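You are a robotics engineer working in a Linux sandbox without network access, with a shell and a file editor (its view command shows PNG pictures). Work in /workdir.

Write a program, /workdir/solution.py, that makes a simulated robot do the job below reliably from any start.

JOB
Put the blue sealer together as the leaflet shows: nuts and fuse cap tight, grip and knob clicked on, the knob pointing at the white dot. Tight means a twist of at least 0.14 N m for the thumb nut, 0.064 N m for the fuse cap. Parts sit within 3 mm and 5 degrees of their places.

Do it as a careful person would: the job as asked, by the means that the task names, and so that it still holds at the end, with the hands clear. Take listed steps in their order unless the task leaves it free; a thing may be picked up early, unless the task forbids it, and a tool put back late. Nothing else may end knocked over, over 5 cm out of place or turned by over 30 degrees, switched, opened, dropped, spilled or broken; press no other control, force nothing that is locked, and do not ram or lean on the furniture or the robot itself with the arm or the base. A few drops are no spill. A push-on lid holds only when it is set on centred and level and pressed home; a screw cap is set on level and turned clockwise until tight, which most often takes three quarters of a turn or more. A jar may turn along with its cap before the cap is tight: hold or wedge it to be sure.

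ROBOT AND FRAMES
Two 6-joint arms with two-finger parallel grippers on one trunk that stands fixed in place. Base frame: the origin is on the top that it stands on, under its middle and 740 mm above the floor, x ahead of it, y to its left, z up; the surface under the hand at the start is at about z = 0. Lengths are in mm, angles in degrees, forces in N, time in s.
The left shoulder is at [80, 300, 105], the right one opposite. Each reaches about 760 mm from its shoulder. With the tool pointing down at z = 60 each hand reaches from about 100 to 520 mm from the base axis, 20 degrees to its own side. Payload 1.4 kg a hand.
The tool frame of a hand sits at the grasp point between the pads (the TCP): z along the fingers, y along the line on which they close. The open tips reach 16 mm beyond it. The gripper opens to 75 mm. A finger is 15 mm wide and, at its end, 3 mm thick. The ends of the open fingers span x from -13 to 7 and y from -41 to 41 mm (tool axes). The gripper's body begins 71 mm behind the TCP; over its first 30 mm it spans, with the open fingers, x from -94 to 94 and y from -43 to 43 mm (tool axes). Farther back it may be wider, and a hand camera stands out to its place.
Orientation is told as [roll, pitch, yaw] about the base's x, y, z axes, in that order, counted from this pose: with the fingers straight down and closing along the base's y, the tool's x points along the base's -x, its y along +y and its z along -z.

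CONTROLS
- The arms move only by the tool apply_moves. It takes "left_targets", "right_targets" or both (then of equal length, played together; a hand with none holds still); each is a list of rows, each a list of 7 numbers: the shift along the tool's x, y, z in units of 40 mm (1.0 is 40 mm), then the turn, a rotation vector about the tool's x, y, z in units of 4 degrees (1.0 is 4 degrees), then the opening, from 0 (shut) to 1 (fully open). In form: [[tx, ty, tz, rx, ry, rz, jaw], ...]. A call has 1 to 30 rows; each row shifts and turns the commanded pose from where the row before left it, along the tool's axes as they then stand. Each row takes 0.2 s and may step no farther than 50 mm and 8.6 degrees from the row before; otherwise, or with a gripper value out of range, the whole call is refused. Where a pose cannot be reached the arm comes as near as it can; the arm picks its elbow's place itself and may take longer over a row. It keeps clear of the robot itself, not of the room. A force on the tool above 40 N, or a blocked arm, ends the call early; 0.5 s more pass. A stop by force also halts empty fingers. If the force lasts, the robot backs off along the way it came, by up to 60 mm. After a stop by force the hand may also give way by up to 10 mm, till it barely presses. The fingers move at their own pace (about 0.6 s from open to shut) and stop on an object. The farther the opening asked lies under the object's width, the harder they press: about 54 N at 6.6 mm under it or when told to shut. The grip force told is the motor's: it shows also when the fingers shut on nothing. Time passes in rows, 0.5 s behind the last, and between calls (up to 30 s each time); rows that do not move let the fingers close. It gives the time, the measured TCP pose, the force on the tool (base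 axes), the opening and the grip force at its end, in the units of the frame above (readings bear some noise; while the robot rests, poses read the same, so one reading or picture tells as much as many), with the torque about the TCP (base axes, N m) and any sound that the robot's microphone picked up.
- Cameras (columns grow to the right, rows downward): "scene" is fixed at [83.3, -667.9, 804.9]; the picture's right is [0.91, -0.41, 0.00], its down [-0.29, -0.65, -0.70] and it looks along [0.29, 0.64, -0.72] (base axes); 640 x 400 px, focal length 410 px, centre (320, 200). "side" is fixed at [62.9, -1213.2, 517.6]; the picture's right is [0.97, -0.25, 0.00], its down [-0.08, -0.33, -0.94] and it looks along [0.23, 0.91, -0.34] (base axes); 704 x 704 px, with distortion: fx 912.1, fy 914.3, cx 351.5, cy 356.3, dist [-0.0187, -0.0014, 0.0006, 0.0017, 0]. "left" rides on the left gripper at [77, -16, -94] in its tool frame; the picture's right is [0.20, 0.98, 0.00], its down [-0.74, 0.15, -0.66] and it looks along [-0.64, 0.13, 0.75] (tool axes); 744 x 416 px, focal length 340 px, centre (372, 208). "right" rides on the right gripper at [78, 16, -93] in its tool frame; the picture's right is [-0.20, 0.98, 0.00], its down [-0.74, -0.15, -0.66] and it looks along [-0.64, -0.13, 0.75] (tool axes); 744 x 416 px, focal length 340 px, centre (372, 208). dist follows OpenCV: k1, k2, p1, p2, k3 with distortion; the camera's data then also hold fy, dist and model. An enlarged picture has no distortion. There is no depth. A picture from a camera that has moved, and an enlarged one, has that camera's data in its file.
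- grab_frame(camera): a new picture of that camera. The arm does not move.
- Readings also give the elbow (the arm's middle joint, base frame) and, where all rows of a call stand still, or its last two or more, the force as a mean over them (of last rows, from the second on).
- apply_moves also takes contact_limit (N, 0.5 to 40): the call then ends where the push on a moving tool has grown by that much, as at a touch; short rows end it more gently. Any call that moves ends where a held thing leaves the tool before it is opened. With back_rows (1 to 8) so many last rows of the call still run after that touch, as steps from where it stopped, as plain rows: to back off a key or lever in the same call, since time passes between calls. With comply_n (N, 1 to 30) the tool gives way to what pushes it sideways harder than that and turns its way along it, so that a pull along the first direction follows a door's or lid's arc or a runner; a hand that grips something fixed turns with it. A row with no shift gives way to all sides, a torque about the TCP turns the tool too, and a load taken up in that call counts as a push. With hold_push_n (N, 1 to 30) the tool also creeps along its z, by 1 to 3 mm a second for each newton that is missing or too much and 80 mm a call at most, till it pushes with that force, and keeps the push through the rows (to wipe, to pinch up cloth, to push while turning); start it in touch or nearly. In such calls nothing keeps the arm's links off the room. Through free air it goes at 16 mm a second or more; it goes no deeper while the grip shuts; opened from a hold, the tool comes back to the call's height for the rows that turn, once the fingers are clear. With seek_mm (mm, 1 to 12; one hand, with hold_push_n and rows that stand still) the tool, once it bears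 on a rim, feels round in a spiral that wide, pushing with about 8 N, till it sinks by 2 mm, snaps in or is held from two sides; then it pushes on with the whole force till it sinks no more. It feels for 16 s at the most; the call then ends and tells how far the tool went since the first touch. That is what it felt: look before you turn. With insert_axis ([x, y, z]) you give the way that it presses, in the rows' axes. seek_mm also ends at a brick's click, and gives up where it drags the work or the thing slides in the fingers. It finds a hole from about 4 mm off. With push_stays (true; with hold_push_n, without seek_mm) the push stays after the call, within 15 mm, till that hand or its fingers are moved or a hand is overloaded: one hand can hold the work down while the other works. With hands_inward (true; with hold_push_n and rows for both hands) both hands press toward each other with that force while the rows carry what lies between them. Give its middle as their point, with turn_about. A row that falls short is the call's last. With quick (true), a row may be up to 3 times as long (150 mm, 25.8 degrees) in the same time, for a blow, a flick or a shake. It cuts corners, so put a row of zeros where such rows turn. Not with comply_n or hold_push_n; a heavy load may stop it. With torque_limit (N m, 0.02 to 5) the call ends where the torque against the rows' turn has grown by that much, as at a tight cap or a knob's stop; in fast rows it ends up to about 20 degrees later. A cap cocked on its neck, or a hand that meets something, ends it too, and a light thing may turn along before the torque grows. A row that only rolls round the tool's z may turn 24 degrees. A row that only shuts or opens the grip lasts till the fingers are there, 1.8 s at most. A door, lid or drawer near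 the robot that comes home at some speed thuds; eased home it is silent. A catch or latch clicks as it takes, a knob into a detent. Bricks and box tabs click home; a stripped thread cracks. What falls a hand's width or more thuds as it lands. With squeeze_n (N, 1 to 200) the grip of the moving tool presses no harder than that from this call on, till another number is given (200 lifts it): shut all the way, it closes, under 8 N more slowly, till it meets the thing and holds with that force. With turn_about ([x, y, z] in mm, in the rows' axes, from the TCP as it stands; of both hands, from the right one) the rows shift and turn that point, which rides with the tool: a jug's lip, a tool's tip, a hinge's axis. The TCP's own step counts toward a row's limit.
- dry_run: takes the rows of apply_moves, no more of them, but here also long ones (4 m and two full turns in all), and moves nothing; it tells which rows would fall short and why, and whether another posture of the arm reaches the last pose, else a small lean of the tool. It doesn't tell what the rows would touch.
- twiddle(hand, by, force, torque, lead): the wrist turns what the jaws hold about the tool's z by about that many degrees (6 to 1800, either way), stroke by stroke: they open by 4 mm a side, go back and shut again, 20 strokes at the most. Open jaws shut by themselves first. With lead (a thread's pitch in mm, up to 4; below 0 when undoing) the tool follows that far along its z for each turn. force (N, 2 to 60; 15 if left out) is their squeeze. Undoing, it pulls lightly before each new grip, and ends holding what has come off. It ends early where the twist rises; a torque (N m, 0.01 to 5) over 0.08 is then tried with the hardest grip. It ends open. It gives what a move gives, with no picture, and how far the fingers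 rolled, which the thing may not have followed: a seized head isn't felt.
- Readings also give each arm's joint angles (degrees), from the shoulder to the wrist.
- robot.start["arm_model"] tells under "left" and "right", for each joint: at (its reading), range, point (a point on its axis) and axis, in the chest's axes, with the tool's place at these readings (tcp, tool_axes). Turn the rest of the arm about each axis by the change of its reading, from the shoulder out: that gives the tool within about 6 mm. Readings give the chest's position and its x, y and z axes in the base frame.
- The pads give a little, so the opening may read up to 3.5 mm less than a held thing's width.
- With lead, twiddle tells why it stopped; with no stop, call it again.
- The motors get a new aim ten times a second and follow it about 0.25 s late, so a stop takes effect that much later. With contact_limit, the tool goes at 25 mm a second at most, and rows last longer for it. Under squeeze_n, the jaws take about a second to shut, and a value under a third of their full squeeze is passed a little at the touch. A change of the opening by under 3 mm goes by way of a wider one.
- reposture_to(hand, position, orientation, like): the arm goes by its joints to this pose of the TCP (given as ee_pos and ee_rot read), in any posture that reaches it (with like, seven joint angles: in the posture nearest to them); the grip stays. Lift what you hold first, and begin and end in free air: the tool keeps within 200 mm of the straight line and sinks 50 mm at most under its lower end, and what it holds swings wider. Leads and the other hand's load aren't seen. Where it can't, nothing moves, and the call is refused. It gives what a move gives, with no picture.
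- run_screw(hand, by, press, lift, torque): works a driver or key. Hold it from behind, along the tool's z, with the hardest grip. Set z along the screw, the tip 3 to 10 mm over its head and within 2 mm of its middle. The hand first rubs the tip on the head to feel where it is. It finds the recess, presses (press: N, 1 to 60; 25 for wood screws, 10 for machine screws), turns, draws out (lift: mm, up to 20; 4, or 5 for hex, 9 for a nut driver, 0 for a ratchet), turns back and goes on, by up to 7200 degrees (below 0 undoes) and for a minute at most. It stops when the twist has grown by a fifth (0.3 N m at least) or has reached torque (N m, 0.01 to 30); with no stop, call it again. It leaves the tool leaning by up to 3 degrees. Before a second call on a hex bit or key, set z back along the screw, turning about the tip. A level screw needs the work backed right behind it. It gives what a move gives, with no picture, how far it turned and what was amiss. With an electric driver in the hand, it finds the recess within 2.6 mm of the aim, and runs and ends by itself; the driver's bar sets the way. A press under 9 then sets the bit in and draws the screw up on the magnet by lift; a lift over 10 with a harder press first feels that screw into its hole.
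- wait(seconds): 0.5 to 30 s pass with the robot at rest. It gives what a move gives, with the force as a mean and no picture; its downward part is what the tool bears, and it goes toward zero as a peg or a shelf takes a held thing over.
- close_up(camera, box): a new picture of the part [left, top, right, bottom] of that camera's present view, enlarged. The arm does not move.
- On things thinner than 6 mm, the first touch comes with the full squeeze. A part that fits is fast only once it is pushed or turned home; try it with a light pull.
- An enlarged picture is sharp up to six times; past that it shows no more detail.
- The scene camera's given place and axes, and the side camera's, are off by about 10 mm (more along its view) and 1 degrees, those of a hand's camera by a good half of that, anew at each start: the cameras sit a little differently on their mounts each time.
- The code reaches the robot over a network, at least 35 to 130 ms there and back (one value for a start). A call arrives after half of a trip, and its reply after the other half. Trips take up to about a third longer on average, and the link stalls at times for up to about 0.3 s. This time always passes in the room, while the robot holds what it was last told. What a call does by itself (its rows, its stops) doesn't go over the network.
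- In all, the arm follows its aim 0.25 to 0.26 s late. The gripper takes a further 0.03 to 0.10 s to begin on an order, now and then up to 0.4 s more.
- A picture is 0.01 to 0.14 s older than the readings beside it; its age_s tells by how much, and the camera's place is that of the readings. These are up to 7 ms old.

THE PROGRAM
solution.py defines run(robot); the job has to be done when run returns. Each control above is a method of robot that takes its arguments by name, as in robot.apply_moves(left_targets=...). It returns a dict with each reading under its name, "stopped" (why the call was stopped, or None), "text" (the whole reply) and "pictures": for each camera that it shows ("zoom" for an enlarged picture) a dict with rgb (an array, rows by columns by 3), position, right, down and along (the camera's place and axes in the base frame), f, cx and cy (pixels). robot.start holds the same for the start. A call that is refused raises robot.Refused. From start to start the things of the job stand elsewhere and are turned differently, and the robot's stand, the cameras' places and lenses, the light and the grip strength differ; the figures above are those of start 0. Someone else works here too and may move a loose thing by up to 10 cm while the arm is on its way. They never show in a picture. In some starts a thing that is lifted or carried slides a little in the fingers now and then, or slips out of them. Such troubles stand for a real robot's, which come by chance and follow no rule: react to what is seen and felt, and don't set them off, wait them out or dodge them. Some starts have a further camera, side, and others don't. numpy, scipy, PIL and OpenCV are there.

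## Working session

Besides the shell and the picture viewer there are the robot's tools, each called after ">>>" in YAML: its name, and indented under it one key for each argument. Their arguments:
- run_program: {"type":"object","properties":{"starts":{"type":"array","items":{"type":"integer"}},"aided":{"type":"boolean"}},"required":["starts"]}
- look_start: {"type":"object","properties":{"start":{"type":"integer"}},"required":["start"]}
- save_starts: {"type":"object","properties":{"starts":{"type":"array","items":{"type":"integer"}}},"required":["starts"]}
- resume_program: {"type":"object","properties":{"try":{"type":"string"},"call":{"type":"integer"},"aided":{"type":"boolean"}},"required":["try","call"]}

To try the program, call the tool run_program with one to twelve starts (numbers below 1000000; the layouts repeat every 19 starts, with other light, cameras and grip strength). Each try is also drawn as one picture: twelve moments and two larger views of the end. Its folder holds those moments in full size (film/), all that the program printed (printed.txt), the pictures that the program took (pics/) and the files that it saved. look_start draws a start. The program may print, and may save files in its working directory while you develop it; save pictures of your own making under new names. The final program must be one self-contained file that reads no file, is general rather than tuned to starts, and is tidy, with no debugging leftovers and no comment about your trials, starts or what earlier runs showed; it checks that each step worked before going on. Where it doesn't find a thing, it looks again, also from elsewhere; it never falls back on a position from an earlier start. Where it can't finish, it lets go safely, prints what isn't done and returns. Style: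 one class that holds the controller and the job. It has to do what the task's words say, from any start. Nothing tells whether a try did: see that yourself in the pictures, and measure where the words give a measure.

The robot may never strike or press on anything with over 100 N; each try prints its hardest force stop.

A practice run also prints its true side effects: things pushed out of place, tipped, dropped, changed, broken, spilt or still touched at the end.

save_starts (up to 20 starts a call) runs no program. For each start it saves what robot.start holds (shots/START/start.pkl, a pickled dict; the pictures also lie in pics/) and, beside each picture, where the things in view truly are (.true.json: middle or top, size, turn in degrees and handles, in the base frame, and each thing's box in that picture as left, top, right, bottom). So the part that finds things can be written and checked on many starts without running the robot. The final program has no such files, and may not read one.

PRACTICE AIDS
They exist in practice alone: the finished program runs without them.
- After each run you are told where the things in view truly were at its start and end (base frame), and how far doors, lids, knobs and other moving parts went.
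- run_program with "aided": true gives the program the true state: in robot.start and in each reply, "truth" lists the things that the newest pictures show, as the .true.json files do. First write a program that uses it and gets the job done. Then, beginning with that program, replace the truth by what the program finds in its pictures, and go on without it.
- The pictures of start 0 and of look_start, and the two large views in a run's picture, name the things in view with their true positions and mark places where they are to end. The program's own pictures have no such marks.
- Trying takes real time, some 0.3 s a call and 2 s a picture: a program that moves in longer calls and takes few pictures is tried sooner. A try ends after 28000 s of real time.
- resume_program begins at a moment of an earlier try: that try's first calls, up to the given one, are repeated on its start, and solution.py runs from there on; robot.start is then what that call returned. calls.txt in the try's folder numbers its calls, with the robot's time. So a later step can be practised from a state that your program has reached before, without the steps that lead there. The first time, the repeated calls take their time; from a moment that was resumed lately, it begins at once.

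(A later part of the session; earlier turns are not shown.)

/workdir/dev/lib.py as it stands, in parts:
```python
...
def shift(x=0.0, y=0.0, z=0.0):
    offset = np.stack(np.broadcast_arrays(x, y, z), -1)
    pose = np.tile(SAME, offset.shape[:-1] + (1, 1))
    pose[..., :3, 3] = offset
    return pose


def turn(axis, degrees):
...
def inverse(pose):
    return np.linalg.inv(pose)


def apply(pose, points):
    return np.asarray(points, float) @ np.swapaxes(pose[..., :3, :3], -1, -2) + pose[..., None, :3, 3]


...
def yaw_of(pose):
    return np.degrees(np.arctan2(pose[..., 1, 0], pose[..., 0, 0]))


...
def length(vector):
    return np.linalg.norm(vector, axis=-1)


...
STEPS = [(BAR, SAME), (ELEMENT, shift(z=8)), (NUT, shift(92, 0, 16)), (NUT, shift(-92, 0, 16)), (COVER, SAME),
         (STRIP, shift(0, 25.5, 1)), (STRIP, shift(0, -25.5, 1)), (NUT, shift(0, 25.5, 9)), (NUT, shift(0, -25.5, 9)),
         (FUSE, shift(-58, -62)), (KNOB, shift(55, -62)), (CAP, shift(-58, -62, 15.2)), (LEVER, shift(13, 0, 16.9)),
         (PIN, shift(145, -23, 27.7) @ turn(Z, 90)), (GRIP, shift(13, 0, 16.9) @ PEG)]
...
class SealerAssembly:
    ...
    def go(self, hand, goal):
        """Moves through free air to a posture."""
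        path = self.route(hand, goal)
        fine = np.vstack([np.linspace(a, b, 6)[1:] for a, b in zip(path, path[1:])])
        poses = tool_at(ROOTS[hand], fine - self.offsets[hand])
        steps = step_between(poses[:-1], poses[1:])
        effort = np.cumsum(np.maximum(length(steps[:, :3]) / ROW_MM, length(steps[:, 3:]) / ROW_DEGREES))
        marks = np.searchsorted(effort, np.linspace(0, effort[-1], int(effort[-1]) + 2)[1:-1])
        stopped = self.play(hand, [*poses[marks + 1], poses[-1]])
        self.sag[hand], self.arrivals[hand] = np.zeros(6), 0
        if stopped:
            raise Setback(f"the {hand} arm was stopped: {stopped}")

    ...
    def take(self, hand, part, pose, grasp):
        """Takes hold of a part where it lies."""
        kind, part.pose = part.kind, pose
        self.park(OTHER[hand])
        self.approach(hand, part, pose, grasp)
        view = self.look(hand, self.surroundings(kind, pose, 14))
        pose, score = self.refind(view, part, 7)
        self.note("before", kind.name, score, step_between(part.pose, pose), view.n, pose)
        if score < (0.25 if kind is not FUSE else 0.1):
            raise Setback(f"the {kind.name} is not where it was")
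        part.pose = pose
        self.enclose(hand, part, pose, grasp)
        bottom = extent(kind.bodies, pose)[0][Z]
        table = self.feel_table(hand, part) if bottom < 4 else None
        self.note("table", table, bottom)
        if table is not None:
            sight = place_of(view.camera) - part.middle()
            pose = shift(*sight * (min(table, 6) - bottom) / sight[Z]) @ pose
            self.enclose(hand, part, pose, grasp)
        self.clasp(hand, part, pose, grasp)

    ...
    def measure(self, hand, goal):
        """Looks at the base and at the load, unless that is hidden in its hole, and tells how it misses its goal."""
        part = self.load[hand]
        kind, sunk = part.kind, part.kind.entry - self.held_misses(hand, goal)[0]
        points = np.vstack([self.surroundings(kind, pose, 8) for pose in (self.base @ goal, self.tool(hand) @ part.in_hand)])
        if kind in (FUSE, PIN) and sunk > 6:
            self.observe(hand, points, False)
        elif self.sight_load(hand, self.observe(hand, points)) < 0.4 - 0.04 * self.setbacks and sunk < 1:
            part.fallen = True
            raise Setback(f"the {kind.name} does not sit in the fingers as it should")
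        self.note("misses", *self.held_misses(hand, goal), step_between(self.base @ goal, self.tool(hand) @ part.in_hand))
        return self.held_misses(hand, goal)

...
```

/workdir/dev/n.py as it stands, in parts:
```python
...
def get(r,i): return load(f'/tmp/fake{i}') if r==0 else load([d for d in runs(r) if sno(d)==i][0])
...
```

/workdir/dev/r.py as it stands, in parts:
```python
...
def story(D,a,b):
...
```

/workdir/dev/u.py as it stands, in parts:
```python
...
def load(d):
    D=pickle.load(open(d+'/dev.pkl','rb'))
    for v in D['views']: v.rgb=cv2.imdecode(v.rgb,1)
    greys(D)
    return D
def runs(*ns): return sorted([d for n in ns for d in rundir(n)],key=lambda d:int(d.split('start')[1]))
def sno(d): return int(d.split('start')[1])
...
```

```bash
cd /workdir/dev; cat n.py r.py t4.py u.py x11.py harness.py 2>/dev/null | cut -c1-220; ls ../runs/022_start25
```

```text
from u import *
np.set_printoptions(precision=1)
def notes(D,a=0,b=1e9,skip=()):
    arr=[]
    for n in D['notes']:
        if not a<=n[0]<=b or n[2] in skip or n[2] in KINDS: continue
        if n[2]=='arrive':
            if n[3]==0: arr.append('|')
            arr.append(f'{n[4]:.1f}');continue
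        if arr: print('   arr',' '.join(arr));arr=[]
        if n[2]=='misses': print('    miss',np.round(n[3:5],1),n[5]);continue
        if n[2]=='table' and n[3] is None: continue
        print(n[0],round(n[1]),*[(round(float(x),2) if isinstance(x,float) else [round(float(y),2) for y in x] if isinstance(x,list) else x) for x in n[2:] if not(isinstance(x,np.ndarray) and x.ndim>1 or isinstance(x,lis
KINDS={k.name:k for k,_ in STEPS}
def pic(D,n,scale=1,which=(1,3)):
    V={v.n:v for v in D['views']};poses=[x for x in n[4:] if isinstance(x,np.ndarray) and x.ndim==2]
    if n[2]=='before': return [overlay(V[n[6]],[(KINDS[n[3]].bodies,poses[0])],scale)]
    return [overlay(V[k],[(BASE,poses[1]),(KINDS[n[3]].bodies,poses[0])],scale) for j,k in enumerate(n[6]) if j in which]
def span(D,name,k=0):
    ends=[0]+[n[0] for n in D['notes'] if n[2]=='done'];names=[n[3] for n in D['notes'] if n[2]=='done']
    i=[j for j,x in enumerate(names) if name in x][k];return ends[i]+1,ends[i+1]
def get(r,i): return load(f'/tmp/fake{i}') if r==0 else load([d for d in runs(r) if sno(d)==i][0])
def show(D,ns,name='s',scale=1,cols=2,which=(1,3)):
    sheet([im for n in D['notes'] if n[2] in('load','inspect','before') and n[0] in ns for im in pic(D,n,1,which)],cols,name,scale)

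def calls(D,a,b,off=0):
    for i,(name,k,r) in enumerate(D['log'],1+off):
        if a<=i<=b and name=='apply_moves':
            h='left' if 'left_targets' in k else 'right'
            print(i,h[0],len(k[h+'_targets']),r['time'],r[h+'_ee_pos'],r[h+'_ee_rot'],r[h+'_wrist_force'],r[h+'_grip_width'],r[h+'_grasp_force'],r.get('heard') or '',(r['stopped'] or '')[:70],[x for x in r if 'reach' in 
if __name__=='__main__':
    D=get(int(sys.argv[1]),int(sys.argv[2]));A=sys.argv[3:]
    a,b=(0,1e9) if not A else map(int,A[:2]) if A[0].isdigit() else span(D,A[0],int((A+[0])[1]));notes(D,a,b,('base',))
from n import *
np.set_printoptions(precision=1)
def tr(D,n,name,near=None,back=14):
    out=[]
    for k in range(n-1,max(n-back,0),-1):
        out+=[t for t in D['log'][k][2].get('truth') or [] if name==t['name']]
        if out and (near is None or min(length(np.subtract(t['centre'],near)) for t in out)<30): break
    if not out: return None
    t=out[0] if near is None else min(out,key=lambda t:length(np.subtract(t['centre'],near)))
    return t
def ts(t): return '-' if t is None else f"T{np.int32(t['centre']).tolist()} y{t['yaw']:.0f} t{t['tilt']}"
def story(D,a,b):
    cands=[]
    for n in D['notes']:
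        if not a<=n[0]<=b: continue
        k=n[2]
        if k in KINDS: cands.append(n);continue
        if cands: print(cands[0][0],' cand',*[f"{np.int32(c[3]).tolist()}{c[4]:.2f}{'x' if c[5]<=-3 else ''}" for c in cands[:3]]);cands=[]
        if k=='examined': print(n[0],round(n[1]),'exam',np.round(n[4],2).tolist(),n[7],n[8],ts(tr(D,n[0],n[3],n[7])))
        elif k=='before': m=apply(n[7],KINDS[n[3]].middle)[0];print(n[0],' before',round(n[4],2),m,ts(tr(D,n[0],n[3],m)))
        elif k=='gripped': print(n[0],' gripped',n[4],n[5][:3])
        elif k=='plan': print(n[0],' plan',n[4],round(n[5],1),'final' if n[6] else 'aside','PASS' if n[7] else '',round(np.degrees(np.arccos(min(n[8],1)))),'rough' if n[9] else '')
        elif k=='table' and n[3] is not None: print(n[0],' table',round(n[3],1),round(n[4],1))
        elif k=='inspect': print(n[0],' inspect',round(n[4],2),n[5])
        elif k=='passing': print(n[0],' passing',round(n[4],2),n[5])
        elif k in('setback','dropped','done'): print(n[0],round(n[1]),k.upper(),*n[3:])
if __name__=='__main__':
    D=get(int(sys.argv[1]),int(sys.argv[2]))
    for nm in sys.argv[3:]:
        nm,_,k=nm.partition(':');a,b=span(D,nm,int(k or 0));d=[n[0] for n in D['notes'] if a<=n[0]<=b and n[2] in('dropped','setback')];story(D,d[0] if d else a,b)
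from r import *
def tb(D,n):
    t=tr(D,n,'sealer base',back=400);return shift(*t['centre'][:2])@turn(Z,t['yaw'])@shift(-20,24,50)
def cmp(D,a,b):
    for n in D['notes']:
        if a<=n[0]<=b and n[2] in('load','inspect'):
            kind=KINDS[n[3]];pose,base=n[7],n[8];m=apply(inverse(base)@pose,kind.middle)[0]
            B=tb(D,n[0]);t=tr(D,n[0],n[3],apply(B,m)[0],6)
            rel=inverse(base)@pose
            h=[v.hand for v in D['views'] if v.n==n[6][0]][0];r=D['log'][n[0]-1][2]
            for k in range(n[0]-1,0,-1):
                if 'left_ee_pos' in D['log'][k][2]: r=D['log'][k][2];break
            print(n[0],n[2],round(n[4],2),'est',m,'tilt %.1f'%np.degrees(np.arcsin(rel[2,0]) if kind.long else np.arccos(min(1,rel[2,2]))),'|',None if t is None else (apply(inverse(B),t['centre'])[0],t['tilt'],round(floa
if __name__=='__main__':
    D=get(int(sys.argv[1]),int(sys.argv[2]));A=sys.argv[3:]
    a,b=map(int,A[:2]) if A[0].isdigit() else span(D,A[0],int((A+[0])[1]));cmp(D,a,b)
import glob,pickle,sys,time,json
import numpy as np,cv2
from PIL import Image
from lib import *
from util import last,run as rundir,pics,sheet
np.set_printoptions(precision=2,suppress=True,linewidth=170)
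def campose(p):
    u,_,v=np.linalg.svd(np.array([p['right'],p['down'],p['along']]).T)
    M=shift(*p['position']);M[:3,:3]=u@v;return M
def overlay(view,items,scale=1,gamma=0.7):
    im=(255*(view.rgb/255)**gamma).astype(np.uint8)
    if scale!=1: im=cv2.resize(im,None,fx=scale,fy=scale,interpolation=cv2.INTER_CUBIC)
    for bodies,pose in items:
        o=outline(view,bodies,pose)
        if not len(o.points): continue
        g,s,_=match(trace(o,3),pose,0.8)
        for p,w in zip(o.pixels,s):
            q=((p+.5)*scale-.5).round().astype(int)
            im[q[1]:q[1]+2,q[0]:q[0]+2]=(0,255,0) if w>.5 else (255,0,0)
    return im
def start(i): return pickle.load(open(f'/workdir/shots/{i}/start.pkl','rb'))
from scipy.spatial import cKDTree
def calibrate(make,par,free,groups,reach=(5,3,2.5),slack=(20,20,20,10,10,10),prior=2.0,show=True):
    """groups: list of [views,pose,guess]; make(par,key) with key=view.key (same within group unless split)"""
    par0=dict(par)
    for rc in reach:
        cache={}
        def models(key):
            if key not in cache: cache[key]=[make(par,key)]+[make({**par,k:par[k]+0.1},key) for k in free]
            return cache[key]
        H=np.eye(len(free))/prior**2;b=np.array([par0[k]-par[k] for k in free])/prior**2;sc=[];keep=[]
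        for g in groups:
            rows=[]
            for v in g[0]:
                model,*alts=models(getattr(v,'key',None))
                o=outline(v,model,g[1])
                if not len(o.points): continue
                gap,sure,ch=match(trace(o,int(rc*1.5+1)),g[1],rc/2.5);J=np.zeros((len(gap),len(free)));eye=place_of(inverse(g[1])@v.camera)
                for k,alt in enumerate(alts):
                    for i in np.unique(o.owner):
                        a,m=alt[i],model[i]
                        if a.planes.shape==m.planes.shape and np.allclose(a.planes,m.planes) and a.soft==m.soft: continue
                        sel=o.owner==i;P=edges_of(a,eye,v.focal,0.7)[0]
                        q=P[cKDTree(P).query(o.points[sel])[1]]
                        J[sel,k]=((project(v,apply(g[1],q))-o.pixels[sel])*o.normals[sel]).sum(1)/0.1
                rows.append((gap,sure*o.weights/4,ch,J,sure))
            gap,w,ch,J,su=(np.concatenate(x) for x in zip(*rows));sc.append(su.mean())
            K=np.diag(1/np.square(slack));A=np.linalg.inv(ch.T*w@ch+K);Bm=J.T*w@ch;c=ch.T@(w*gap)-K@step_between(g[2],g[1])
            H+=J.T*w@J-Bm@A@Bm.T;b+=J.T@(w*gap)-Bm@A@c;keep.append((A,Bm,c))
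        d=np.linalg.solve(H,b)
        for g,(A,Bm,c) in zip(groups,keep): g[1]=g[1]@nudge(A@(c-Bm.T@d))
        for k,x in zip(free,d): par[k]+=x
    sd=np.sqrt(np.diag(np.linalg.inv(H)))
    if show: print(' '.join(f'{k}={par[k]:.2f}({s:.2f})' for k,s in zip(free,sd)));print('scores',np.round(sc,2))
    return par
def greys(D):
    g={h:np.median(hue_of(LOGS[np.uint8(D['start']['pictures'][h]['rgb'])]),(0,1)) for h in SIDES}
    for v in D['views']: v.grey=g[v.hand]
def load(d):
    D=pickle.load(open(d+'/dev.pkl','rb'))
    for v in D['views']: v.rgb=cv2.imdecode(v.rgb,1)
    greys(D)
    return D
def runs(*ns): return sorted([d for n in ns for d in rundir(n)],key=lambda d:int(d.split('start')[1]))
def sno(d): return int(d.split('start')[1])
def truth(i):
    sys.path.insert(0,'/workdir');from truth_tab import things
    return things(i%19)
def true_base(i):
    t=[t for t in truth(i) if t['name']=='sealer base'][0];return shift(*t['centre'][:2])@turn(Z,t['yaw'])@shift(-20,24,50)
def survey(i):
    d,off,mount,roots,base=pickle.load(open('/workdir/dev/cal.pkl','rb'))[i];D=load(d)
    class R: start=D['start']
    s=SealerAssembly(R);s.offsets,s.mount,s.roots,s.base=off,mount,roots,base;V=D['views'][4:]
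    for v in V:
        L=links(roots[v.hand],v.read+off[v.hand]);v.camera=L[6]@mount[v.hand];v.blockers=[(hand_bodies(75),L[6],1.5),(LINK_BODIES[1],L[1],0)]+v.blockers[2:]
    return s,V
def mosaic(V,z=0,area=((0,800),(-600,900)),sc=1.5):
    xs,ys=np.arange(*area[0],sc)[::-1],np.arange(*area[1],sc)[::-1];cells=grid(xs,ys,[z]).reshape(len(xs),len(ys),3);A=0;W=1e-30
    for v in V:
        c=cells[::4,::4];d=place_of(v.camera)-c;w=in_sight(v,c.reshape(-1,3)).reshape(c.shape[:2])*(unit(d)[...,2].clip(0))**12
        w=cv2.resize(cv2.erode(w,np.ones((2,2))),(len(ys),len(xs)))[...,None];A=A+w*sample(v.rgb,project(v,cells));W=W+w
    return (A/W).astype(np.uint8)
def revive(d):
    D=load(d)
    class R: start=D['start']
    s=SealerAssembly(R);s.offsets,s.mount,s.roots,s.base,s.limits=D['offsets'],D['mount'],D['roots'],D['base'],D['limits'];s.first_mount=dict(s.mount)
    s.fixtures=[({2:LEAFLET,6:BOARD}.get(len(b),b),p) for b,p in D['fixtures']]
    for p,(n,pose) in zip(s.parts,D['parts']): p.pose=pose
    return s,D
def experiment(s):
    install = s.install
    def f(kind, goal):
        t = s.reply['time']
        install(kind, goal); s.note('done', kind.name, True); s.times.append(f"{kind.name.split()[-1]}{s.reply['time'] - t:.0f}")
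    s.install, s.times = f, []
    look = s.look
    def g(*a, **k):
        if s.reply['time'] > 2600: raise Enough
        return look(*a, **k)
    s.look = g
    try: s.assemble()
    except Enough: print('ENOUGH')
    print(*s.times)
import pickle, time, traceback
np.set_printoptions(precision=1, suppress=True, linewidth=170)
class Tap:
    def __init__(s, robot): s.robot = robot; s.start = robot.start; s.Refused = robot.Refused; s.n = 0; s.log = []; s.spent = {}
    def __getattr__(s, name):
        def f(**k):
            t = time.time(); r = getattr(s.robot, name)(**k); s.n += 1
            s.spent[name] = s.spent.get(name, 0) + time.time() - t
            s.log.append((name, k, {a: b for a, b in r.items() if a not in ('pictures',)}))
            return r
        return f
def packed(v):
    w = SimpleNamespace(**vars(v))
    if w.rgb.ndim == 3: w.rgb = cv2.imencode('.jpg', v.rgb, [cv2.IMWRITE_JPEG_QUALITY, 96, cv2.IMWRITE_JPEG_SAMPLING_FACTOR, cv2.IMWRITE_JPEG_SAMPLING_FACTOR_444])[1]
    return w
class Dev(SealerAssembly):
    views = []; notes = []
    def look(s, *a, **k):
        v = super().look(*a, **k); s.views.append(v); v.n = s.robot.n
        if len(s.views) > 9 and not any(s.views[-9] is w for w in s.survey_views): s.views[-9] = packed(s.views[-9])
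        return v
    def note(s, *w): s.notes.append((s.robot.n, s.reply['time'], *w))
    def dump(s):
        out = [packed(v) for v in s.views]
        pickle.dump(dict(notes=s.notes, fixtures=s.fixtures, limits=s.limits, parts=[(p.kind.name, p.pose) for p in s.parts], views=out, log=s.robot.log, offsets=s.offsets, roots=s.roots, mount=s.mount, base=s.base, star
SHARED = {k.name: k for k, _ in STEPS} | dict(BOARD=BOARD, LEAFLET=LEAFLET)
class Pk(pickle.Pickler):
    def persistent_id(s, o): return next((n for n, k in SHARED.items() if k is o), None)
class Un(pickle.Unpickler):
    def persistent_load(s, n): return SHARED[n]
def checkpoint(s, **more):
    d = {k: v for k, v in vars(s).items() if k not in ('robot', 'survey_views', 'parts', 'load')}
    d['parts'] = [vars(p) for p in s.parts]; d['load'] = {h: None if p is None else s.parts.index(p) for h, p in s.load.items()}
    d['reply'] = {k: v for k, v in s.reply.items() if k != 'pictures'}
    Pk(open(f'state{s.robot.n}.pkl', 'wb')).dump((d, {**s.robot.start, 'pictures': {h: s.robot.start['pictures'][h] for h in SIDES}}, more, s.robot.n)); s.note('checkpoint', s.robot.n)
def restore(robot):
    import glob
    for f in sorted(glob.glob('/workdir/runs/*/state*.pkl'))[::-1]:
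        d, start, more, n = Un(open(f, 'rb')).load()
        if all(abs(np.subtract(d['reply'][h + '_ee_pos'], robot.start[h + '_ee_pos'])).max() < 6 for h in SIDES) and abs(d['reply']['time'] - robot.start['time']) < 20: break
    else: raise SystemError('no state')
    tap = Tap(robot); tap.start = start; tap.n = n; s = Dev(tap); vars(s).update(d); s.parts = [Part(**p) for p in d['parts']]
    s.load = {h: None if i is None else s.parts[i] for h, i in d['load'].items()}; s.more = more; s.reply = robot.start; return s
def run(robot):
    s = restore(robot) if robot.start['time'] > 1 else Dev(Tap(robot)); t = time.time()
    try: experiment(s)
    except Exception: traceback.print_exc()
    print('sim', round(s.reply['time']), 'cpu', round(time.process_time()), 'real', round(time.time() - t), {k: round(v) for k, v in s.robot.spent.items()}, 'calls', s.robot.n)
    s.dump()
def cached(s):
    import glob
    for f in sorted(glob.glob('/workdir/dev/cache/*.pkl')):
        D = pickle.load(open(f, 'rb'))
        if D['key'] == list(s.robot.start['left_ee_pos']) + list(s.robot.start['right_ee_pos']): break
    else:
        s.number = -1; s.calibrate(); s.survey(); return
    s.number = int(f.split('/')[-1][:-4])
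    for hand in SIDES: s.play(hand, [shift(z=25) @ s.aim[hand]]); s.park(hand)
    s.offsets, s.mount, s.roots, s.base, s.limits = D['offsets'], D['mount'], D['roots'], D['base'], D['limits']; s.limits[0, 2] = 0
    s.fixtures = [({2: LEAFLET, 6: BOARD}[n], p) for n, p in D['fixtures']]; s.first_mount = dict(s.mount)
    for p, (n, pose) in zip(s.parts, D['parts']): p.pose = pose
calls.txt
dev.pkl
film
film.png
pics
printed.txt
solution.py
```

```bash
cd /workdir/dev; export OMP_NUM_THREADS=1; cat > v.py <<'E'
from t4 import *
# last truth of every part, in the base frame, against its goal
def alltruth(D): return [(k+1,r['truth']) for k,(_,_,r) in enumerate(D['log']) if r.get('truth')]
def final(D,upto=1e9):
    T=[t for t in alltruth(D) if t[0]<=upto];out=[]
    for kind,goal in STEPS:
        best=None
        for n,things in T[::-1]:
            b=[t for t in things if t['name']=='sealer base']
            if not b: continue
            B=shift(*b[0]['centre'][:2])@turn(Z,b[0]['yaw'])@shift(-20,24,50)
            want=apply(goal,kind.middle)[0]
            c=[(apply(inverse(B),t['centre'])[0]-want,t) for t in things if t['name']==kind.name]
            c=[x for x in c if length(x[0])<24]
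            if c: d,t=min(c,key=lambda x:length(x[0]));best=(n,d,t,b[0]);break
        if best:
            n,d,t,b=best;yaw=(t['yaw']-b['yaw']-yaw_of(goal)+(kind.period or 1)/2)%(kind.period or 1)-(kind.period or 1)/2
            out.append(f"{kind.name.split()[-1]}[{d[0]:.1f},{d[1]:.1f},{d[2]:.1f}]"+(f"y{yaw:.0f}" if kind.period and abs(yaw)>1 else '')+(f"t{t['tilt']}" if t['tilt']>1 else ''))
        else: out.append(kind.name.split()[-1]+'?')
    return out
if __name__=='__main__':
    for d in runs(int(sys.argv[1])):
        if sys.argv[2:] and str(sno(d)) not in sys.argv[2:]: continue
        D=pickle.load(open(d+'/dev.pkl','rb'));print(sno(d),*final(D))
E
python v.py 22; python - <<'E'
from n import *
D=get(22,25)
r=[r for _,_,r in D['log'] if r.get('truth')][-1]
for t in r['truth'][:30]: print({k:v for k,v in t.items() if k not in('box',)})
E
```

```text
19 bar[-0.4,-0.4,0.0] element[-0.4,0.6,0.0] nut[-0.4,-0.7,0.0] nut[-0.4,0.0,0.0] cover[-0.4,-0.4,-0.5] strip[0.1,0.2,1.0] strip[0.0,0.2,1.0] nut[-0.9,-0.9,1.0] nut[0.0,0.2,1.0] fuse[-0.4,0.6,0.0] knob[-0.3,-0.4,0.6] cap[-0.3,-0.4,0.9] arm[-0.4,-1.1,0.1] pin[-0.2,-2.8,0.3]y-86t68 grip[0.1,-1.2,0.1]
20 bar[-0.8,-0.7,0.0] element[0.2,-1.7,0.0] nut[0.2,0.5,0.0] nut[0.1,-0.9,0.0] cover[2.2,-0.6,-0.5] strip[0.3,-0.2,1.0] strip[0.0,-0.2,1.0] nut[-0.7,-0.2,1.0] nut[0.0,-0.2,1.0] fuse[0.3,-0.7,0.0] knob[0.3,0.2,0.6] cap[0.3,-0.7,0.9] arm[-0.9,0.7,0.1] pin[-0.5,-2.6,0.3]y-88t44 grip[-0.4,0.5,0.1]
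21 bar[-0.5,-0.6,0.0] element[0.5,-0.5,0.0] nut[0.5,-0.7,0.0] nut[0.6,-0.3,0.0] cover[0.5,-0.5,-0.5] strip[1.0,-0.7,1.0] strip[0.1,-0.3,1.0] nut[0.0,-0.8,1.0] nut[0.1,-0.3,1.0] fuse[0.7,-1.1,0.0] knob[0.7,-0.4,0.6] cap[0.6,-0.1,0.9] arm[0.7,-0.7,0.1] pin[0.1,-2.4,-0.7]y-90t13 grip?
22 bar[-0.2,-0.3,0.0] element[0.8,-0.3,0.0] nut[-0.1,-0.5,0.0] nut[-0.2,-0.1,0.0] cover[0.8,-1.3,-0.5] strip[0.7,0.2,1.0] strip[-0.1,0.2,1.0] nut[0.7,-0.8,1.0] nut[-0.1,-0.8,1.0] fuse[-0.4,-0.3,0.0] knob[-0.3,-0.2,0.6] cap[-0.4,-0.3,0.9] arm[-0.2,0.3,0.1] pin[-0.4,-2.3,0.3]y-89t32 grip[0.3,0.5,0.1]
23 bar[-0.1,0.6,0.0] element[-0.1,0.6,0.0] nut[0.5,0.3,0.0] nut[0.1,-0.2,0.0] cover[-0.1,0.6,-0.5] strip[-0.1,0.3,1.0] strip[-0.3,-0.0,1.0] nut[-0.1,0.3,1.0] nut[-0.3,-0.0,1.0] fuse[-0.2,0.2,0.0] knob[0.7,0.4,0.6] cap[-0.2,0.2,0.9] arm[1.0,0.9,0.1] pin? grip?
24 bar[-1.0,1.0,0.0] element[-1.0,0.0,0.0] nut[0.0,0.0,0.0] nut[-0.0,0.0,0.0] cover[0.0,1.0,-0.5] strip[0.0,0.5,1.0] strip[0.0,1.5,1.0] nut[0.0,0.5,1.0] nut[0.0,0.5,1.0] fuse[-1.0,0.0,0.0] knob[-1.0,0.0,0.6]y-3 cap[-1.0,0.0,0.9] arm[-1.0,0.0,0.1] pin[-1.0,-4.0,0.3]y-90t13 grip[-0.5,0.0,0.1]
25 bar[-0.1,0.7,0.0] element[-0.1,0.7,0.0] nut[-0.1,0.5,0.0] nut[-0.2,-0.1,0.0] cover[14.9,1.2,-0.5] strip[-0.3,0.2,1.0] strip[-0.0,1.2,1.0] nut[-0.3,0.2,1.0] nut[-0.1,0.2,1.0] fuse[-0.4,-0.3,0.0] knob[-0.3,0.8,0.6] cap[0.6,-0.3,0.9] arm[-0.2,0.3,0.1] pin[-0.3,-1.3,0.3]y-89t8 grip[0.3,0.5,0.1]
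26 bar[0.8,0.5,0.0] element[-0.1,0.6,0.0] nut[0.5,0.3,0.0] nut[0.2,0.8,0.0] cover? strip? strip? nut? nut? fuse? knob? cap? arm? pin? grip?
27 bar[-0.3,-0.0,0.0] element[-0.3,1.0,0.0] nut[-0.1,-0.2,0.0] nut[-0.5,1.1,0.0] cover[0.7,0.0,-0.5] strip[-0.6,-0.5,1.0] strip[-0.0,1.5,1.0] nut[0.4,0.5,1.0] nut[0.0,0.5,1.0] fuse[-0.2,0.9,0.0] knob[-1.0,-0.3,0.6] cap[-0.2,0.9,0.9] arm[-0.3,0.7,0.1] pin[0.3,-1.4,0.3]y-89t29 grip[-0.0,1.3,0.1]
28 bar[0.2,0.1,0.0] element[0.2,0.1,0.0] nut[0.4,0.2,0.0] nut[0.1,-0.1,0.0] cover[0.2,0.1,-0.5] strip[0.5,-0.4,1.0] strip? nut? nut? fuse? knob? cap? arm? pin? grip?
29 bar[0.7,-0.5,0.0] element[-0.1,0.6,0.0] nut[0.5,0.3,0.0] nut[-0.1,-1.2,0.0] cover[-0.1,0.6,-0.5] strip[0.8,-0.8,1.0] strip[0.7,-0.2,1.0] nut[-0.1,0.3,1.0] nut[0.7,-0.2,1.0] fuse[0.7,-0.9,0.0] knob[0.7,0.4,0.6] cap[0.7,-0.9,0.9] arm[0.9,-0.1,0.1] pin? grip?
30 bar[0.6,0.7,0.0] element[0.6,0.7,0.0] nut[0.6,0.3,0.0] nut[0.5,1.1,0.0] cover[-0.4,0.6,-0.5] strip[0.1,1.2,1.0] strip[1.0,1.2,1.0] nut[1.1,0.2,1.0] nut[0.0,1.2,1.0] fuse[0.6,1.6,0.0] knob[-0.3,0.6,0.6] cap[-0.4,0.6,0.9] arm[-0.5,1.9,0.1] pin[-0.2,-4.8,0.3]y90t167 grip[-0.0,4.8,1.1]
{'name': 'sealer base', 'centre': [408.0, -2.0, 45.0], 'size': [290.0, 128.0, 90.0], 'yaw': -88.0, 'tilt': 0, 'foot_top_z': [0.0, 90.0]}
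{'name': 'insulating bar', 'centre': [432.0, 19.0, 57.0], 'size': [140.0, 14.0, 14.0], 'yaw': 92.0, 'tilt': 0, 'foot_top_z': [50.0, 64.0]}
{'name': 'heating element', 'centre': [432.0, 19.0, 62.0], 'size': [200.0, 16.0, 8.0], 'yaw': 92.0, 'tilt': 0, 'foot_top_z': [58.0, 66.0]}
{'name': 'strip cover', 'centre': [433.0, 4.0, 58.0], 'size': [136.0, 41.0, 17.0], 'yaw': -88.0, 'tilt': 0, 'foot_top_z': [50.0, 67.0]}
{'name': 'clamp strip', 'centre': [457.0, 20.0, 56.0], 'size': [130.0, 20.0, 8.0], 'yaw': 93.0, 'tilt': 0, 'foot_top_z': [51.0, 60.0]}
{'name': 'clamp strip', 'centre': [407.0, 18.0, 56.0], 'size': [130.0, 20.0, 8.0], 'yaw': 92.0, 'tilt': 0, 'foot_top_z': [52.0, 60.0]}
{'name': 'fuse', 'centre': [367.0, 75.0, 66.0], 'size': [6.0, 6.0, 32.0], 'yaw': 49.0, 'tilt': 0, 'foot_top_z': [50.0, 82.0]}
{'name': 'pressure arm', 'centre': [432.0, 6.0, 90.0], 'size': [286.0, 28.0, 46.0], 'yaw': -88.0, 'tilt': 0, 'foot_top_z': [67.0, 113.0]}
{'name': 'hinge pin', 'centre': [429.0, -126.0, 78.0], 'size': [18.0, 64.0, 18.0], 'yaw': -87.0, 'tilt': 8, 'foot_top_z': [67.0, 89.0]}
{'name': 'thumb nut', 'centre': [428.0, 111.0, 75.0], 'size': [22.0, 21.0, 18.0], 'yaw': -35.0, 'tilt': 0, 'foot_top_z': [66.0, 84.0]}
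{'name': 'thumb nut', 'centre': [457.0, 20.0, 69.0], 'size': [22.0, 21.0, 18.0], 'yaw': -109.0, 'tilt': 0, 'foot_top_z': [59.0, 78.0]}
{'name': 'thumb nut', 'centre': [406.0, 18.0, 69.0], 'size': [22.0, 21.0, 18.0], 'yaw': -29.0, 'tilt': 0, 'foot_top_z': [60.0, 78.0]}
{'name': 'thumb nut', 'centre': [435.0, -73.0, 75.0], 'size': [22.0, 21.0, 18.0], 'yaw': -179.0, 'tilt': 0, 'foot_top_z': [66.0, 84.0]}
{'name': 'fuse cap', 'centre': [367.0, 74.0, 77.0], 'size': [20.0, 20.0, 22.0], 'yaw': 47.0, 'tilt': 0, 'foot_top_z': [66.0, 88.0]}
{'name': 'timer knob', 'centre': [372.0, -38.0, 59.0], 'size': [27.0, 27.0, 17.0], 'yaw': -89.0, 'tilt': 0, 'foot_top_z': [50.0, 67.0]}
{'name': 'palm grip', 'centre': [428.0, 127.0, 116.0], 'size': [40.0, 40.0, 26.0], 'yaw': 47.0, 'tilt': 0, 'foot_top_z': [103.0, 129.0]}
```

```bash
cd /workdir/dev; export OMP_NUM_THREADS=1; python r.py 22 25 cover | cut -c1-200; python t4.py 22 25 cover | cut -c1-200; python - <<'E'
from t4 import *
D=get(22,25)
last=None
for k,(_,_,r) in enumerate(D['log']):
    for t in r.get('truth') or []:
        if t['name']=='strip cover':
            c=tuple(t['centre'])
            if c!=last and abs(c[0]-432)<30 and abs(c[1]-10)<40: print(k+1,c,t['yaw'],t['tilt'])
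            last=c
print([(n[0],n[3]) for n in D['notes'] if n[2]=='done'])
E
```

```text
378 617 exam [0.81] [500.5 327.7   9.1] [ 0. -0.  1.] T[498, 325, 8] y-16 t0
378  plan left 3.0 final  20 
380  before 0.85 [502.7 326.8   9.9] T[498, 325, 8] y-16 t0
385  table 4.5 0.1
389  gripped 24.1 [ 1.1 -1.2  1.6]
436  inspect 0.96 [ 0.8  0.6 -0.1  1.  -0.  -0. ]
436 679 DONE strip cover True
397 load 0.83 est [-0.3  1.5 51.4] tilt 0.4 | (array([-0.1,  1.7, 51. ]), 1, 2.0) F [-0.9  1.   1.2]
405 load 0.82 est [ 2.5 -0.9 33. ] tilt -0.1 | (array([ 2.8, -0.4, 33. ]), 1, 0.0) F [-0.6  1.1  0.3]
412 load 0.82 est [-0.1 -0.1 30.9] tilt -0.2 | (array([-0.2, -0.3, 31. ]), 1, 0.0) F [-1.7 -2.1 -1.5]
417 load 0.84 est [ 0.6 -0.1 21.7] tilt 0.0 | (array([ 0.8,  0.7, 22. ]), 1, 0.0) F [0.9 1.5 0.7]
422 load 0.88 est [ 0.6 -0.1 12.4] tilt -0.0 | (array([ 0.8,  0.7, 12. ]), 1, 0.0) F [0.4 1.1 0.1]
427 load 0.9 est [0.9 0.4 8.7] tilt 0.0 | (array([0.8, 0.7, 9. ]), 1, 0.0) F [2.  1.4 2.5]
436 inspect 0.96 est [0.8 0.4 8.4] tilt 0.0 | (array([0.8, 0.7, 8. ]), 0, 0.0) F [-0.4  0.8 -0.7]
392 (433.0, 19.0, 102.0) -86.0 1
396 (433.0, 19.0, 101.0) -86.0 1
398 (430.0, 16.0, 79.0) -87.0 2
399 (431.0, 15.0, 85.0) -88.0 1
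400 (431.0, 17.0, 81.0) -88.0 1
401 (431.0, 16.0, 83.0) -88.0 1
406 (430.0, 19.0, 78.0) -88.0 2
407 (432.0, 19.0, 83.0) -88.0 1
408 (431.0, 19.0, 81.0) -88.0 1
413 (432.0, 18.0, 72.0) -88.0 1
418 (432.0, 18.0, 62.0) -88.0 1
423 (432.0, 18.0, 59.0) -88.0 1
429 (432.0, 18.0, 58.0) -88.0 0
671 (432.0, 17.0, 58.0) -88.0 0
675 (432.0, 16.0, 58.0) -88.0 0
679 (432.0, 15.0, 58.0) -88.0 0
683 (432.0, 14.0, 58.0) -88.0 0
687 (432.0, 13.0, 58.0) -88.0 0
691 (432.0, 12.0, 58.0) -88.0 0
695 (432.0, 11.0, 58.0) -88.0 0
699 (432.0, 10.0, 58.0) -88.0 0
703 (432.0, 7.0, 58.0) -88.0 0
707 (432.0, 5.0, 58.0) -88.0 0
711 (432.0, 3.0, 58.0) -88.0 0
712 (433.0, 3.0, 58.0) -88.0 0
714 (432.0, 2.0, 58.0) -88.0 0
716 (432.0, 3.0, 58.0) -88.0 0
719 (432.0, 2.0, 58.0) -88.0 0
721 (432.0, 3.0, 58.0) -88.0 0
725 (432.0, 4.0, 58.0) -88.0 0
727 (432.0, 3.0, 58.0) -87.0 0
729 (432.0, 6.0, 58.0) -87.0 0
730 (432.0, 5.0, 58.0) -88.0 0
731 (432.0, 3.0, 58.0) -87.0 0
732 (433.0, 3.0, 58.0) -88.0 0
733 (433.0, 5.0, 58.0) -88.0 0
735 (433.0, 4.0, 58.0) -88.0 0
[(94, 'insulating bar'), (145, 'heating element'), (266, 'thumb nut'), (376, 'thumb nut'), (436, 'strip cover'), (486, 'clamp strip'), (588, 'clamp strip'), (758, 'thumb nut'), (872, 'thumb nut'), (922, 'fuse'), (966, 'timer knob'), (1101, 'fuse cap'), (1196, 'pressure arm'), (1434, 'hinge pin'), (1507, 'palm grip')]
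```

```bash
cd /workdir/dev; export OMP_NUM_THREADS=1; python n.py 22 25 589 758 | cut -c1-170 | grep -v "^   arr\|miss" | tail -32; python - <<'E'
from n import *
# lowest tips while screwing the middle nuts, all starts
for d in runs(22):
    D=pickle.load(open(d+'/dev.pkl','rb'));out=[]
    done=[n[0] for n in D['notes'] if n[2]=='done']
    for i in (2,3,7,8,11):
        if len(done)>i:
            s=[n for n in D['notes'] if n[2]=='stroke' and done[i-1]<n[0]<=done[i]];k=[n for n in D['notes'] if n[2]=='strokes' and done[i-1]<n[0]<=done[i]][-1]
            out.append(f"{k[4]}/{k[5][0]:.0f},{k[5][1]:.0f} z{s[0][6][2]:.1f}..{s[-1][6][2]:.1f} n{len(s)}")
    print(sno(d),' | '.join(out))
E
```

```text
610 908 load thumb nut 0.98 [ 0.3  0.2  0.1  0.1 -0.2 -0. ] [0.92, 0.98]
618 916 load thumb nut 0.97 [ 0.1  0.2 -0.2  0.1 -0.1 -0. ] [0.92, 0.97]
624 920 load thumb nut 0.97 [-0.1  0.2  0.2  0.  -0.2 -0. ] [0.91, 0.96]
629 922 load thumb nut 0.75 [-1.5  0.5  1.8  0.   0.7 -0. ] [0.92, 0.25]
635 930 load thumb nut 0.96 [ 1.9  0.3 -2.2  0.   0.8 -0. ] [0.9, 0.75]
644 937 inspect thumb nut 0.95 [ 0.2  0.   5.1 -0.6 -0.1 -0.5] [0.88, 0.88]
644 937 strokes left 16 [22.3 23.6]
649 944 inspect thumb nut 0.95 [-0.5  0.2  5.1 -0.1 -0.1  0. ] [0.91]
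657 956 stroke 15 0.05 20.7 [ 0.6  1.9 16.6]
661 963 stroke 15 0.01 20.7 [ 0.3  1.7 13.5]
665 968 stroke 15 0.05 20.3 [ 0.2  1.  14.2]
669 975 stroke 15 0.02 21.1 [ 0.3  1.5 13.1]
673 981 stroke 15 0.04 20.7 [ 0.2  1.8 13.8]
677 987 stroke 15 0.08 20.7 [ 0.5  1.2 13.6]
681 994 stroke 15 0.06 21.2 [ 0.7  0.5 10.6]
685 1000 stroke 15 0.04 20.8 [-0.2  1.8 12.8]
689 1006 stroke 15 0.08 20.6 [ 0.3  1.8 13.1]
693 1012 stroke 15 0.06 20.7 [-0.   1.7 12.9]
697 1018 stroke 15 0.04 20.6 [ 0.3  1.6 13.1]
701 1024 stroke 15 0.05 20.9 [-0.1  1.2 11.9]
705 1030 stroke 15 0.04 20.6 [ 1.6  0.8 11.9]
709 1035 stroke 15 0.03 21.3 [-0.2  1.1 11.1]
713 1041 stroke 15 0.08 20.7 [-0.3  2.  10.2]
717 1047 stroke 15 0.05 20.7 [ 0.4  2.1 10.3]
721 1053 stroke 15 -0.01 20.6 [-0.1  1.9 10.2]
725 1058 stroke 15 0.03 21.0 [ 0.7  0.8 10. ]
729 1064 stroke 15 0.06 20.8 [0.  1.2 9.8]
733 1071 stroke 15 0.12 20.9 [-0.1  2.1 10.2]
737 1076 stroke 2 -0.1 21.2 [-1.5  1.3 10.1] ft hand): the torque grew by the amount 
752 1090 tight [0.0, 0.17, 0.13, 0.15, 0.11, 0.2, 0.22, 0.22, 0.29, 0.24, 0.28, 0.27, 0.35]
758 1096 inspect thumb nut 0.86 [-0.  -0.   0.5 -0.  -0.   0. ] [0.82]
758 1096 done thumb nut True
19 32/0,0 z13.6..10.1 n10 | 33/0,0 z12.3..10.7 n10 | 31/0,0 z13.5..9.7 n10 | 33/0,0 z13.9..11.0 n10 | 33/0,0 z15.9..15.1 n3
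20 31/9,9 z15.2..11.7 n10 | 33/0,0 z14.0..11.4 n10 | 31/5,5 z14.4..9.5 n11 | 33/1,1 z13.9..11.5 n10 | 33/0,0 z15.5..15.3 n3
21 31/10,10 z14.0..10.6 n10 | 32/1,1 z10.7..10.4 n10 | 30/10,10 z16.3..13.0 n10 | 32/0,0 z13.7..10.0 n11 | 32/0,0 z14.4..15.4 n4
22 32/0,0 z13.3..10.0 n11 | 32/1,1 z12.2..9.3 n10 | 32/1,1 z13.0..10.8 n10 | 32/0,0 z13.8..11.0 n10 | 32/0,0 z15.6..14.9 n4
23 31/9,9 z12.5..8.7 n10 | 31/10,10 z14.6..10.0 n10 | 31/10,9 z13.7..11.3 n10 | 32/5,5 z15.8..12.3 n10 | 32/0,0 z15.5..14.2 n4
24 31/10,10 z14.3..10.9 n10 | 32/0,0 z13.8..10.9 n10 | 31/10,10 z15.1..11.2 n10 | 33/0,0 z14.0..10.4 n10 | 33/0,0 z17.3..15.6 n3
25 32/5,5 z11.4..12.2 n10 | 31/9,10 z14.9..10.0 n10 | 16/22,24 z16.6..10.1 n21 | 30/10,10 z16.2..12.5 n11 | 32/5,5 z14.3..12.5 n5
26 31/9,9 z14.4..10.6 n10 | 31/10,10 z13.6..11.5 n10
27 29/10,10 z13.3..10.1 n12 | 31/10,10 z14.1..10.9 n13 | 31/10,10 z14.4..9.7 n11 | 32/0,0 z14.0..9.9 n10 | 32/0,0 z16.3..14.9 n4
28 32/0,0 z14.1..11.1 n10 | 32/0,0 z13.1..10.5 n10
29 30/5,5 z12.2..10.5 n11 | 32/0,0 z14.4..10.1 n10 | 22/0,0 z13.4..10.8 n15 | 22/0,0 z14.9..9.6 n15 | 33/0,0 z15.5..16.4 n4
30 32/0,0 z12.7..11.1 n10 | 32/0,0 z13.5..11.7 n10 | 32/0,0 z11.7..10.7 n10 | 32/0,0 z14.1..11.6 n10 | 33/0,0 z17.5..15.7 n3
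```

```bash
cd /workdir/dev; export OMP_NUM_THREADS=1; cat > sb.py <<'E'
from n import *
# setbacks with call numbers, per start
for d in runs(int(sys.argv[1])):
    if sys.argv[2:] and str(sno(d)) not in sys.argv[2:]: continue
    D=pickle.load(open(d+'/dev.pkl','rb'));out=[];i=0;last=None
    for n in D['notes']:
        if n[2]=='done': i+=1
        if n[2]=='setback':
            w=n[3][9:-2].replace('the ','').replace(' arm was stopped','').replace('does not','!').replace(' was not ',' !').replace(' is not where it was',' moved')[:44]
            out.append(f"{n[0]}" if w==last else f"| {i}:{w} {n[0]}");last=w
    print(sno(d),' '.join(out[:40]))
E
python sb.py 22
```

```text
19 | 3:thumb nut slipped out of left hand 285 | 6:right: out of reach 546 | 11:there is no place to look from 938 | 14:base !made out 1229
20 | 6:clamp strip moved 480 | 13:hinge pin ! sit right 1105
21 | 0:insulating bar ! sit right 154 | 4:strip cover moved 494 | 13:hinge pin !caught 1261 1320 | 13:hinge pin could not be taken in a way that s 1399 | 13:left: out of reach 1497
22 | 2:thumb nut moved 153 | 3:base !made out 294 | 3:right: stopped in row 19 (right hand): arm w 331
23 | 0:insulating bar ! sit right 155 | 11:fuse cap moved 961 | 13:hinge pin !caught 1126 1149 1172 | 13:left: stopped in row 8 (left hand): arm was  1183 | 13:hinge pin !caught 1209 1231 | 13:left: stopped in row 5 (left hand): arm was  1236 | 13:hinge pin !caught 1254 | 13:left: stopped in row 13 (left hand): arm was 1267 | 13:hinge pin !caught 1283 | 13:right: out of reach 1329 | 13:hinge pin could not be taken in a way that s 1407
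24 | 0:insulating bar !caught 84 | 6:right: out of reach 555 | 10:timer knob ! sit right 972 | 13:hinge pin ! sit right 1195 | 13:hinge pin moved 1206 1216 1226 | 13:hinge pin !caught 1243 | 13:hinge pin moved 1258 1268
25 | 6:right: out of reach 501 | 6:left: stopped in row 6 (left hand): arm was  525 | 9:fuse moved 877 | 11:fuse cap is not down on its seat 1069 | 12:left: stopped in row 3 (left hand): arm was  1106 | 13:hinge pin has shifted too far in fingers 1343
26 | 4:there is no free way 380 | 4:left: out of reach 383 | 4:strip cover !caught 401 | 4:there is no free way 413 | 4:left: out of reach 436 | 4:there is no free way 436 436 436 436 436 436 436 436 436 436 436
27 | 3:fingers lost thumb nut 385 413 | 6:right: out of reach 583 | 6:clamp strip !caught 619 | 12:pressure arm ! go in 1271
28 | 6:left: out of reach 499 | 6:clamp strip moved 580 586 | 6:clamp strip !caught 610 | 6:clamp strip slipped out of left hand 636 | 6:clamp strip can't be reached 701 | 6:clamp strip !caught 730 | 6:clamp strip could not be taken in a way that 843 946 | 6:clamp strip !caught 975 1009 1039
29 | 0:insulating bar ! sit right 138 | 0:left: out of reach 160 | 1:heating element moved 220 224 | 2:thumb nut !caught 283 | 2:left: out of reach 341 | 13:hinge pin !caught 1250 1269 1288 1307 1326 1346 1378 1398 1461
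30 | 6:clamp strip !caught 523 | 6:clamp strip slipped out of right hand 548 | 6:clamp strip !caught 577 | 6:right: out of reach 596 | 7:thumb nut ! go in 863 | 14:palm grip !caught 1440 | 14:left: out of reach 1459 | 14:palm grip !caught 1481 | 14:left: out of reach 1482 | 14:right: out of reach 1485 | 14:palm grip ! go in 1596
```

```bash
cd /workdir/dev; export OMP_NUM_THREADS=1; python - <<'E' | cut -c1-170
from r import *
for s,a,b in((29,1225,1310),(23,1100,1175),(21,1235,1325)):
    D=get(22,s);print('==',s);story(D,a,b)
E
```

```text
== 29
1236  inspect 0.88 [ 0.5  0.  -0.  -0.1 -0.2  0.1]
1236 1902 DONE pressure arm True
1239 1911 exam [0.81] [454.5 437.3   6.5] [-0.1  0.   1. ] T[455, 436, 7] y106 t12
1239  plan left 6.0 aside  7 rough
1241  before 0.86 [455.1 435.7   6.3] T[455, 436, 7] y106 t12
1246  table 8.6 -0.8
1250  gripped 0.0 [0.9 1.6 2. ]
1250 1930 SETBACK Setback('the hinge pin was not caught')
1254  cand [477, 441, 8]0.72 [472, 437, 33]0.69 [441, 359, 8]0.60
1258 1951 exam [0.63] [459.9 434.8   6.7] [-0.1  0.   1. ] T[460, 435, 7] y108 t12
1258  plan left 6.9 aside  7 rough
1260  before 0.79 [459.4 434.6   6.6] T[460, 435, 7] y108 t12
1265  table 8.4 -0.2
1269  gripped 0.0 [1.  0.4 1. ]
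1269 1975 SETBACK Setback('the hinge pin was not caught')
1273  cand [475, 438, 33]0.77 [477, 440, 8]0.50 [483, 441, 39]0.48x
1277 1997 exam [0.58] [465.3 432.4   4.5] [-0.2 -0.   1. ] T[461, 433, 7] y108 t28
1277  plan left 7.9 aside  12 rough
1279  before 0.62 [463.4 434.4   4.6] T[461, 433, 7] y108 t28
1284  table 8.7 -4.9
1288  gripped 0.0 [0.3 0.5 0.3]
1288 2018 SETBACK Setback('the hinge pin was not caught')
1292  cand [467, 445, 33]0.75 [484, 447, 15]0.43 [477, 444, 8]0.42
1296 2041 exam [0.57] [461.2 437.7   6.7] [-0.1  0.   1. ] T[460, 438, 7] y107 t12
1296  plan left 7.8 aside  12 rough
1298  before 0.61 [461.9 439.    6.8] T[460, 438, 7] y107 t12
1303  table 8.5 -0.0
1307  gripped 0.0 [-0.9  0.6  1.9]
1307 2064 SETBACK Setback('the hinge pin was not caught')
== 23
1112  inspect 0.77 [ 0.7  0.2  0.2  0.  -0.  -0.1]
1112 1619 DONE pressure arm True
1115 1630 exam [0.59] [105.4 123.7   6.7] [-0.1  0.   1. ] T[105, 123, 7] y-17 t16
1115  plan left 5.8 aside  9 rough
1117  before 0.67 [105.7 122.3   6.5] T[105, 123, 7] y-17 t16
1122  table 8.2 -0.4
1126  gripped 0.1 [-0.4 -0.3  0.5]
1126 1650 SETBACK Setback('the hinge pin was not caught')
1134  cand [99, 107, 8]0.69 [347, 102, 72]0.57 [343, 114, 58]0.47x
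1138 1674 exam [0.81] [103.  123.4   6.7] [-0.1  0.   1. ] T[103, 123, 7] y-16 t7
1138  plan left 6.6 aside  12 rough
1140  before 0.79 [103.2 122.8   6.7] T[103, 123, 7] y-16 t7
1145  table 8.0 0.0
1149  gripped 0.3 [ 0.1 -0.6  0.1]
1149 1697 SETBACK Setback('the hinge pin was not caught')
1157  cand [94, 108, 8]0.59 [93, 106, 15]0.41 [290, 63, 33]0.29
1161 1719 exam [0.8] [100.  124.1   6.7] [-0.1  0.   1. ] T[100, 124, 7] y-15 t28
1161  plan left 6.9 aside  12 rough
1163  before 0.84 [ 99.4 123.6   6.7] T[100, 124, 7] y-15 t28
1168  table 8.0 -0.0
1172  gripped 0.0 [ 0.3 -0.7  0.2]
1172 1743 SETBACK Setback('the hinge pin was not caught')
== 21
1238  cand [268, -274, 15]0.40 [271, -394, 15]0.33 [393, -399, 8]0.31
1242 1802 exam [0.29] [ 268.  -273.7   32. ] [1. 0. 0.] -
1246  cand [496, 1, 33]0.47 [491, -26, 33]0.42 [508, -126, 33]0.39
1254 1834 exam [0.3] [ 352.8 -411.6   20.4] [-0.3  0.1  0.9] -
1254  plan right 3.2 final  5 
1256  before 0.38 [ 356.1 -408.7   20.4] -
1261  gripped 3.2 [ 1.3 -2.4  2. ]
1261 1848 SETBACK Setback('the hinge pin was not caught')
1265  cand [273, -391, 8]0.63 [356, -384, 14]0.49 [357, -382, 14]0.48
1269 1861 exam [0.24] [ 277.3 -408.    27.6] [-0.2  0.1  1. ] -
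1273  cand [273, -390, 14]0.47 [273, -391, 8]0.43 [276, -393, 14]0.29
1281 1881 exam [0.26] [ 407.  -401.3    6.7] [-0.1  0.   1. ] -
1285  cand [312, -393, 8]0.60 [355, -385, 14]0.49 [355, -385, 14]0.48
1289 1897 exam [0.16] [ 316.4 -415.6   -8.6] [-0.1 -0.   1. ] -
1293  cand [401, -389, 8]0.49 [272, -294, 14]0.30 [287, -393, 15]0.29
1301 1922 exam [0.22] [ 394.1 -400.6   19.2] [-0.2 -0.1  1. ] -
1305  cand [352, -396, 8]0.57 [313, -396, 8]0.57 [398, -388, 14]0.56
1309 1938 exam [0.31] [ 354.4 -412.9    6.7] [-0.1  0.   1. ] -
1309  plan right 4.4 final  13 
1311  before 0.44 [ 350.7 -412.8    6.8] -
1316  table 4.3 0.0
1320  gripped 3.2 [-1.4  0.2 -0.4]
1320 1960 SETBACK Setback('the hinge pin was not caught')
```

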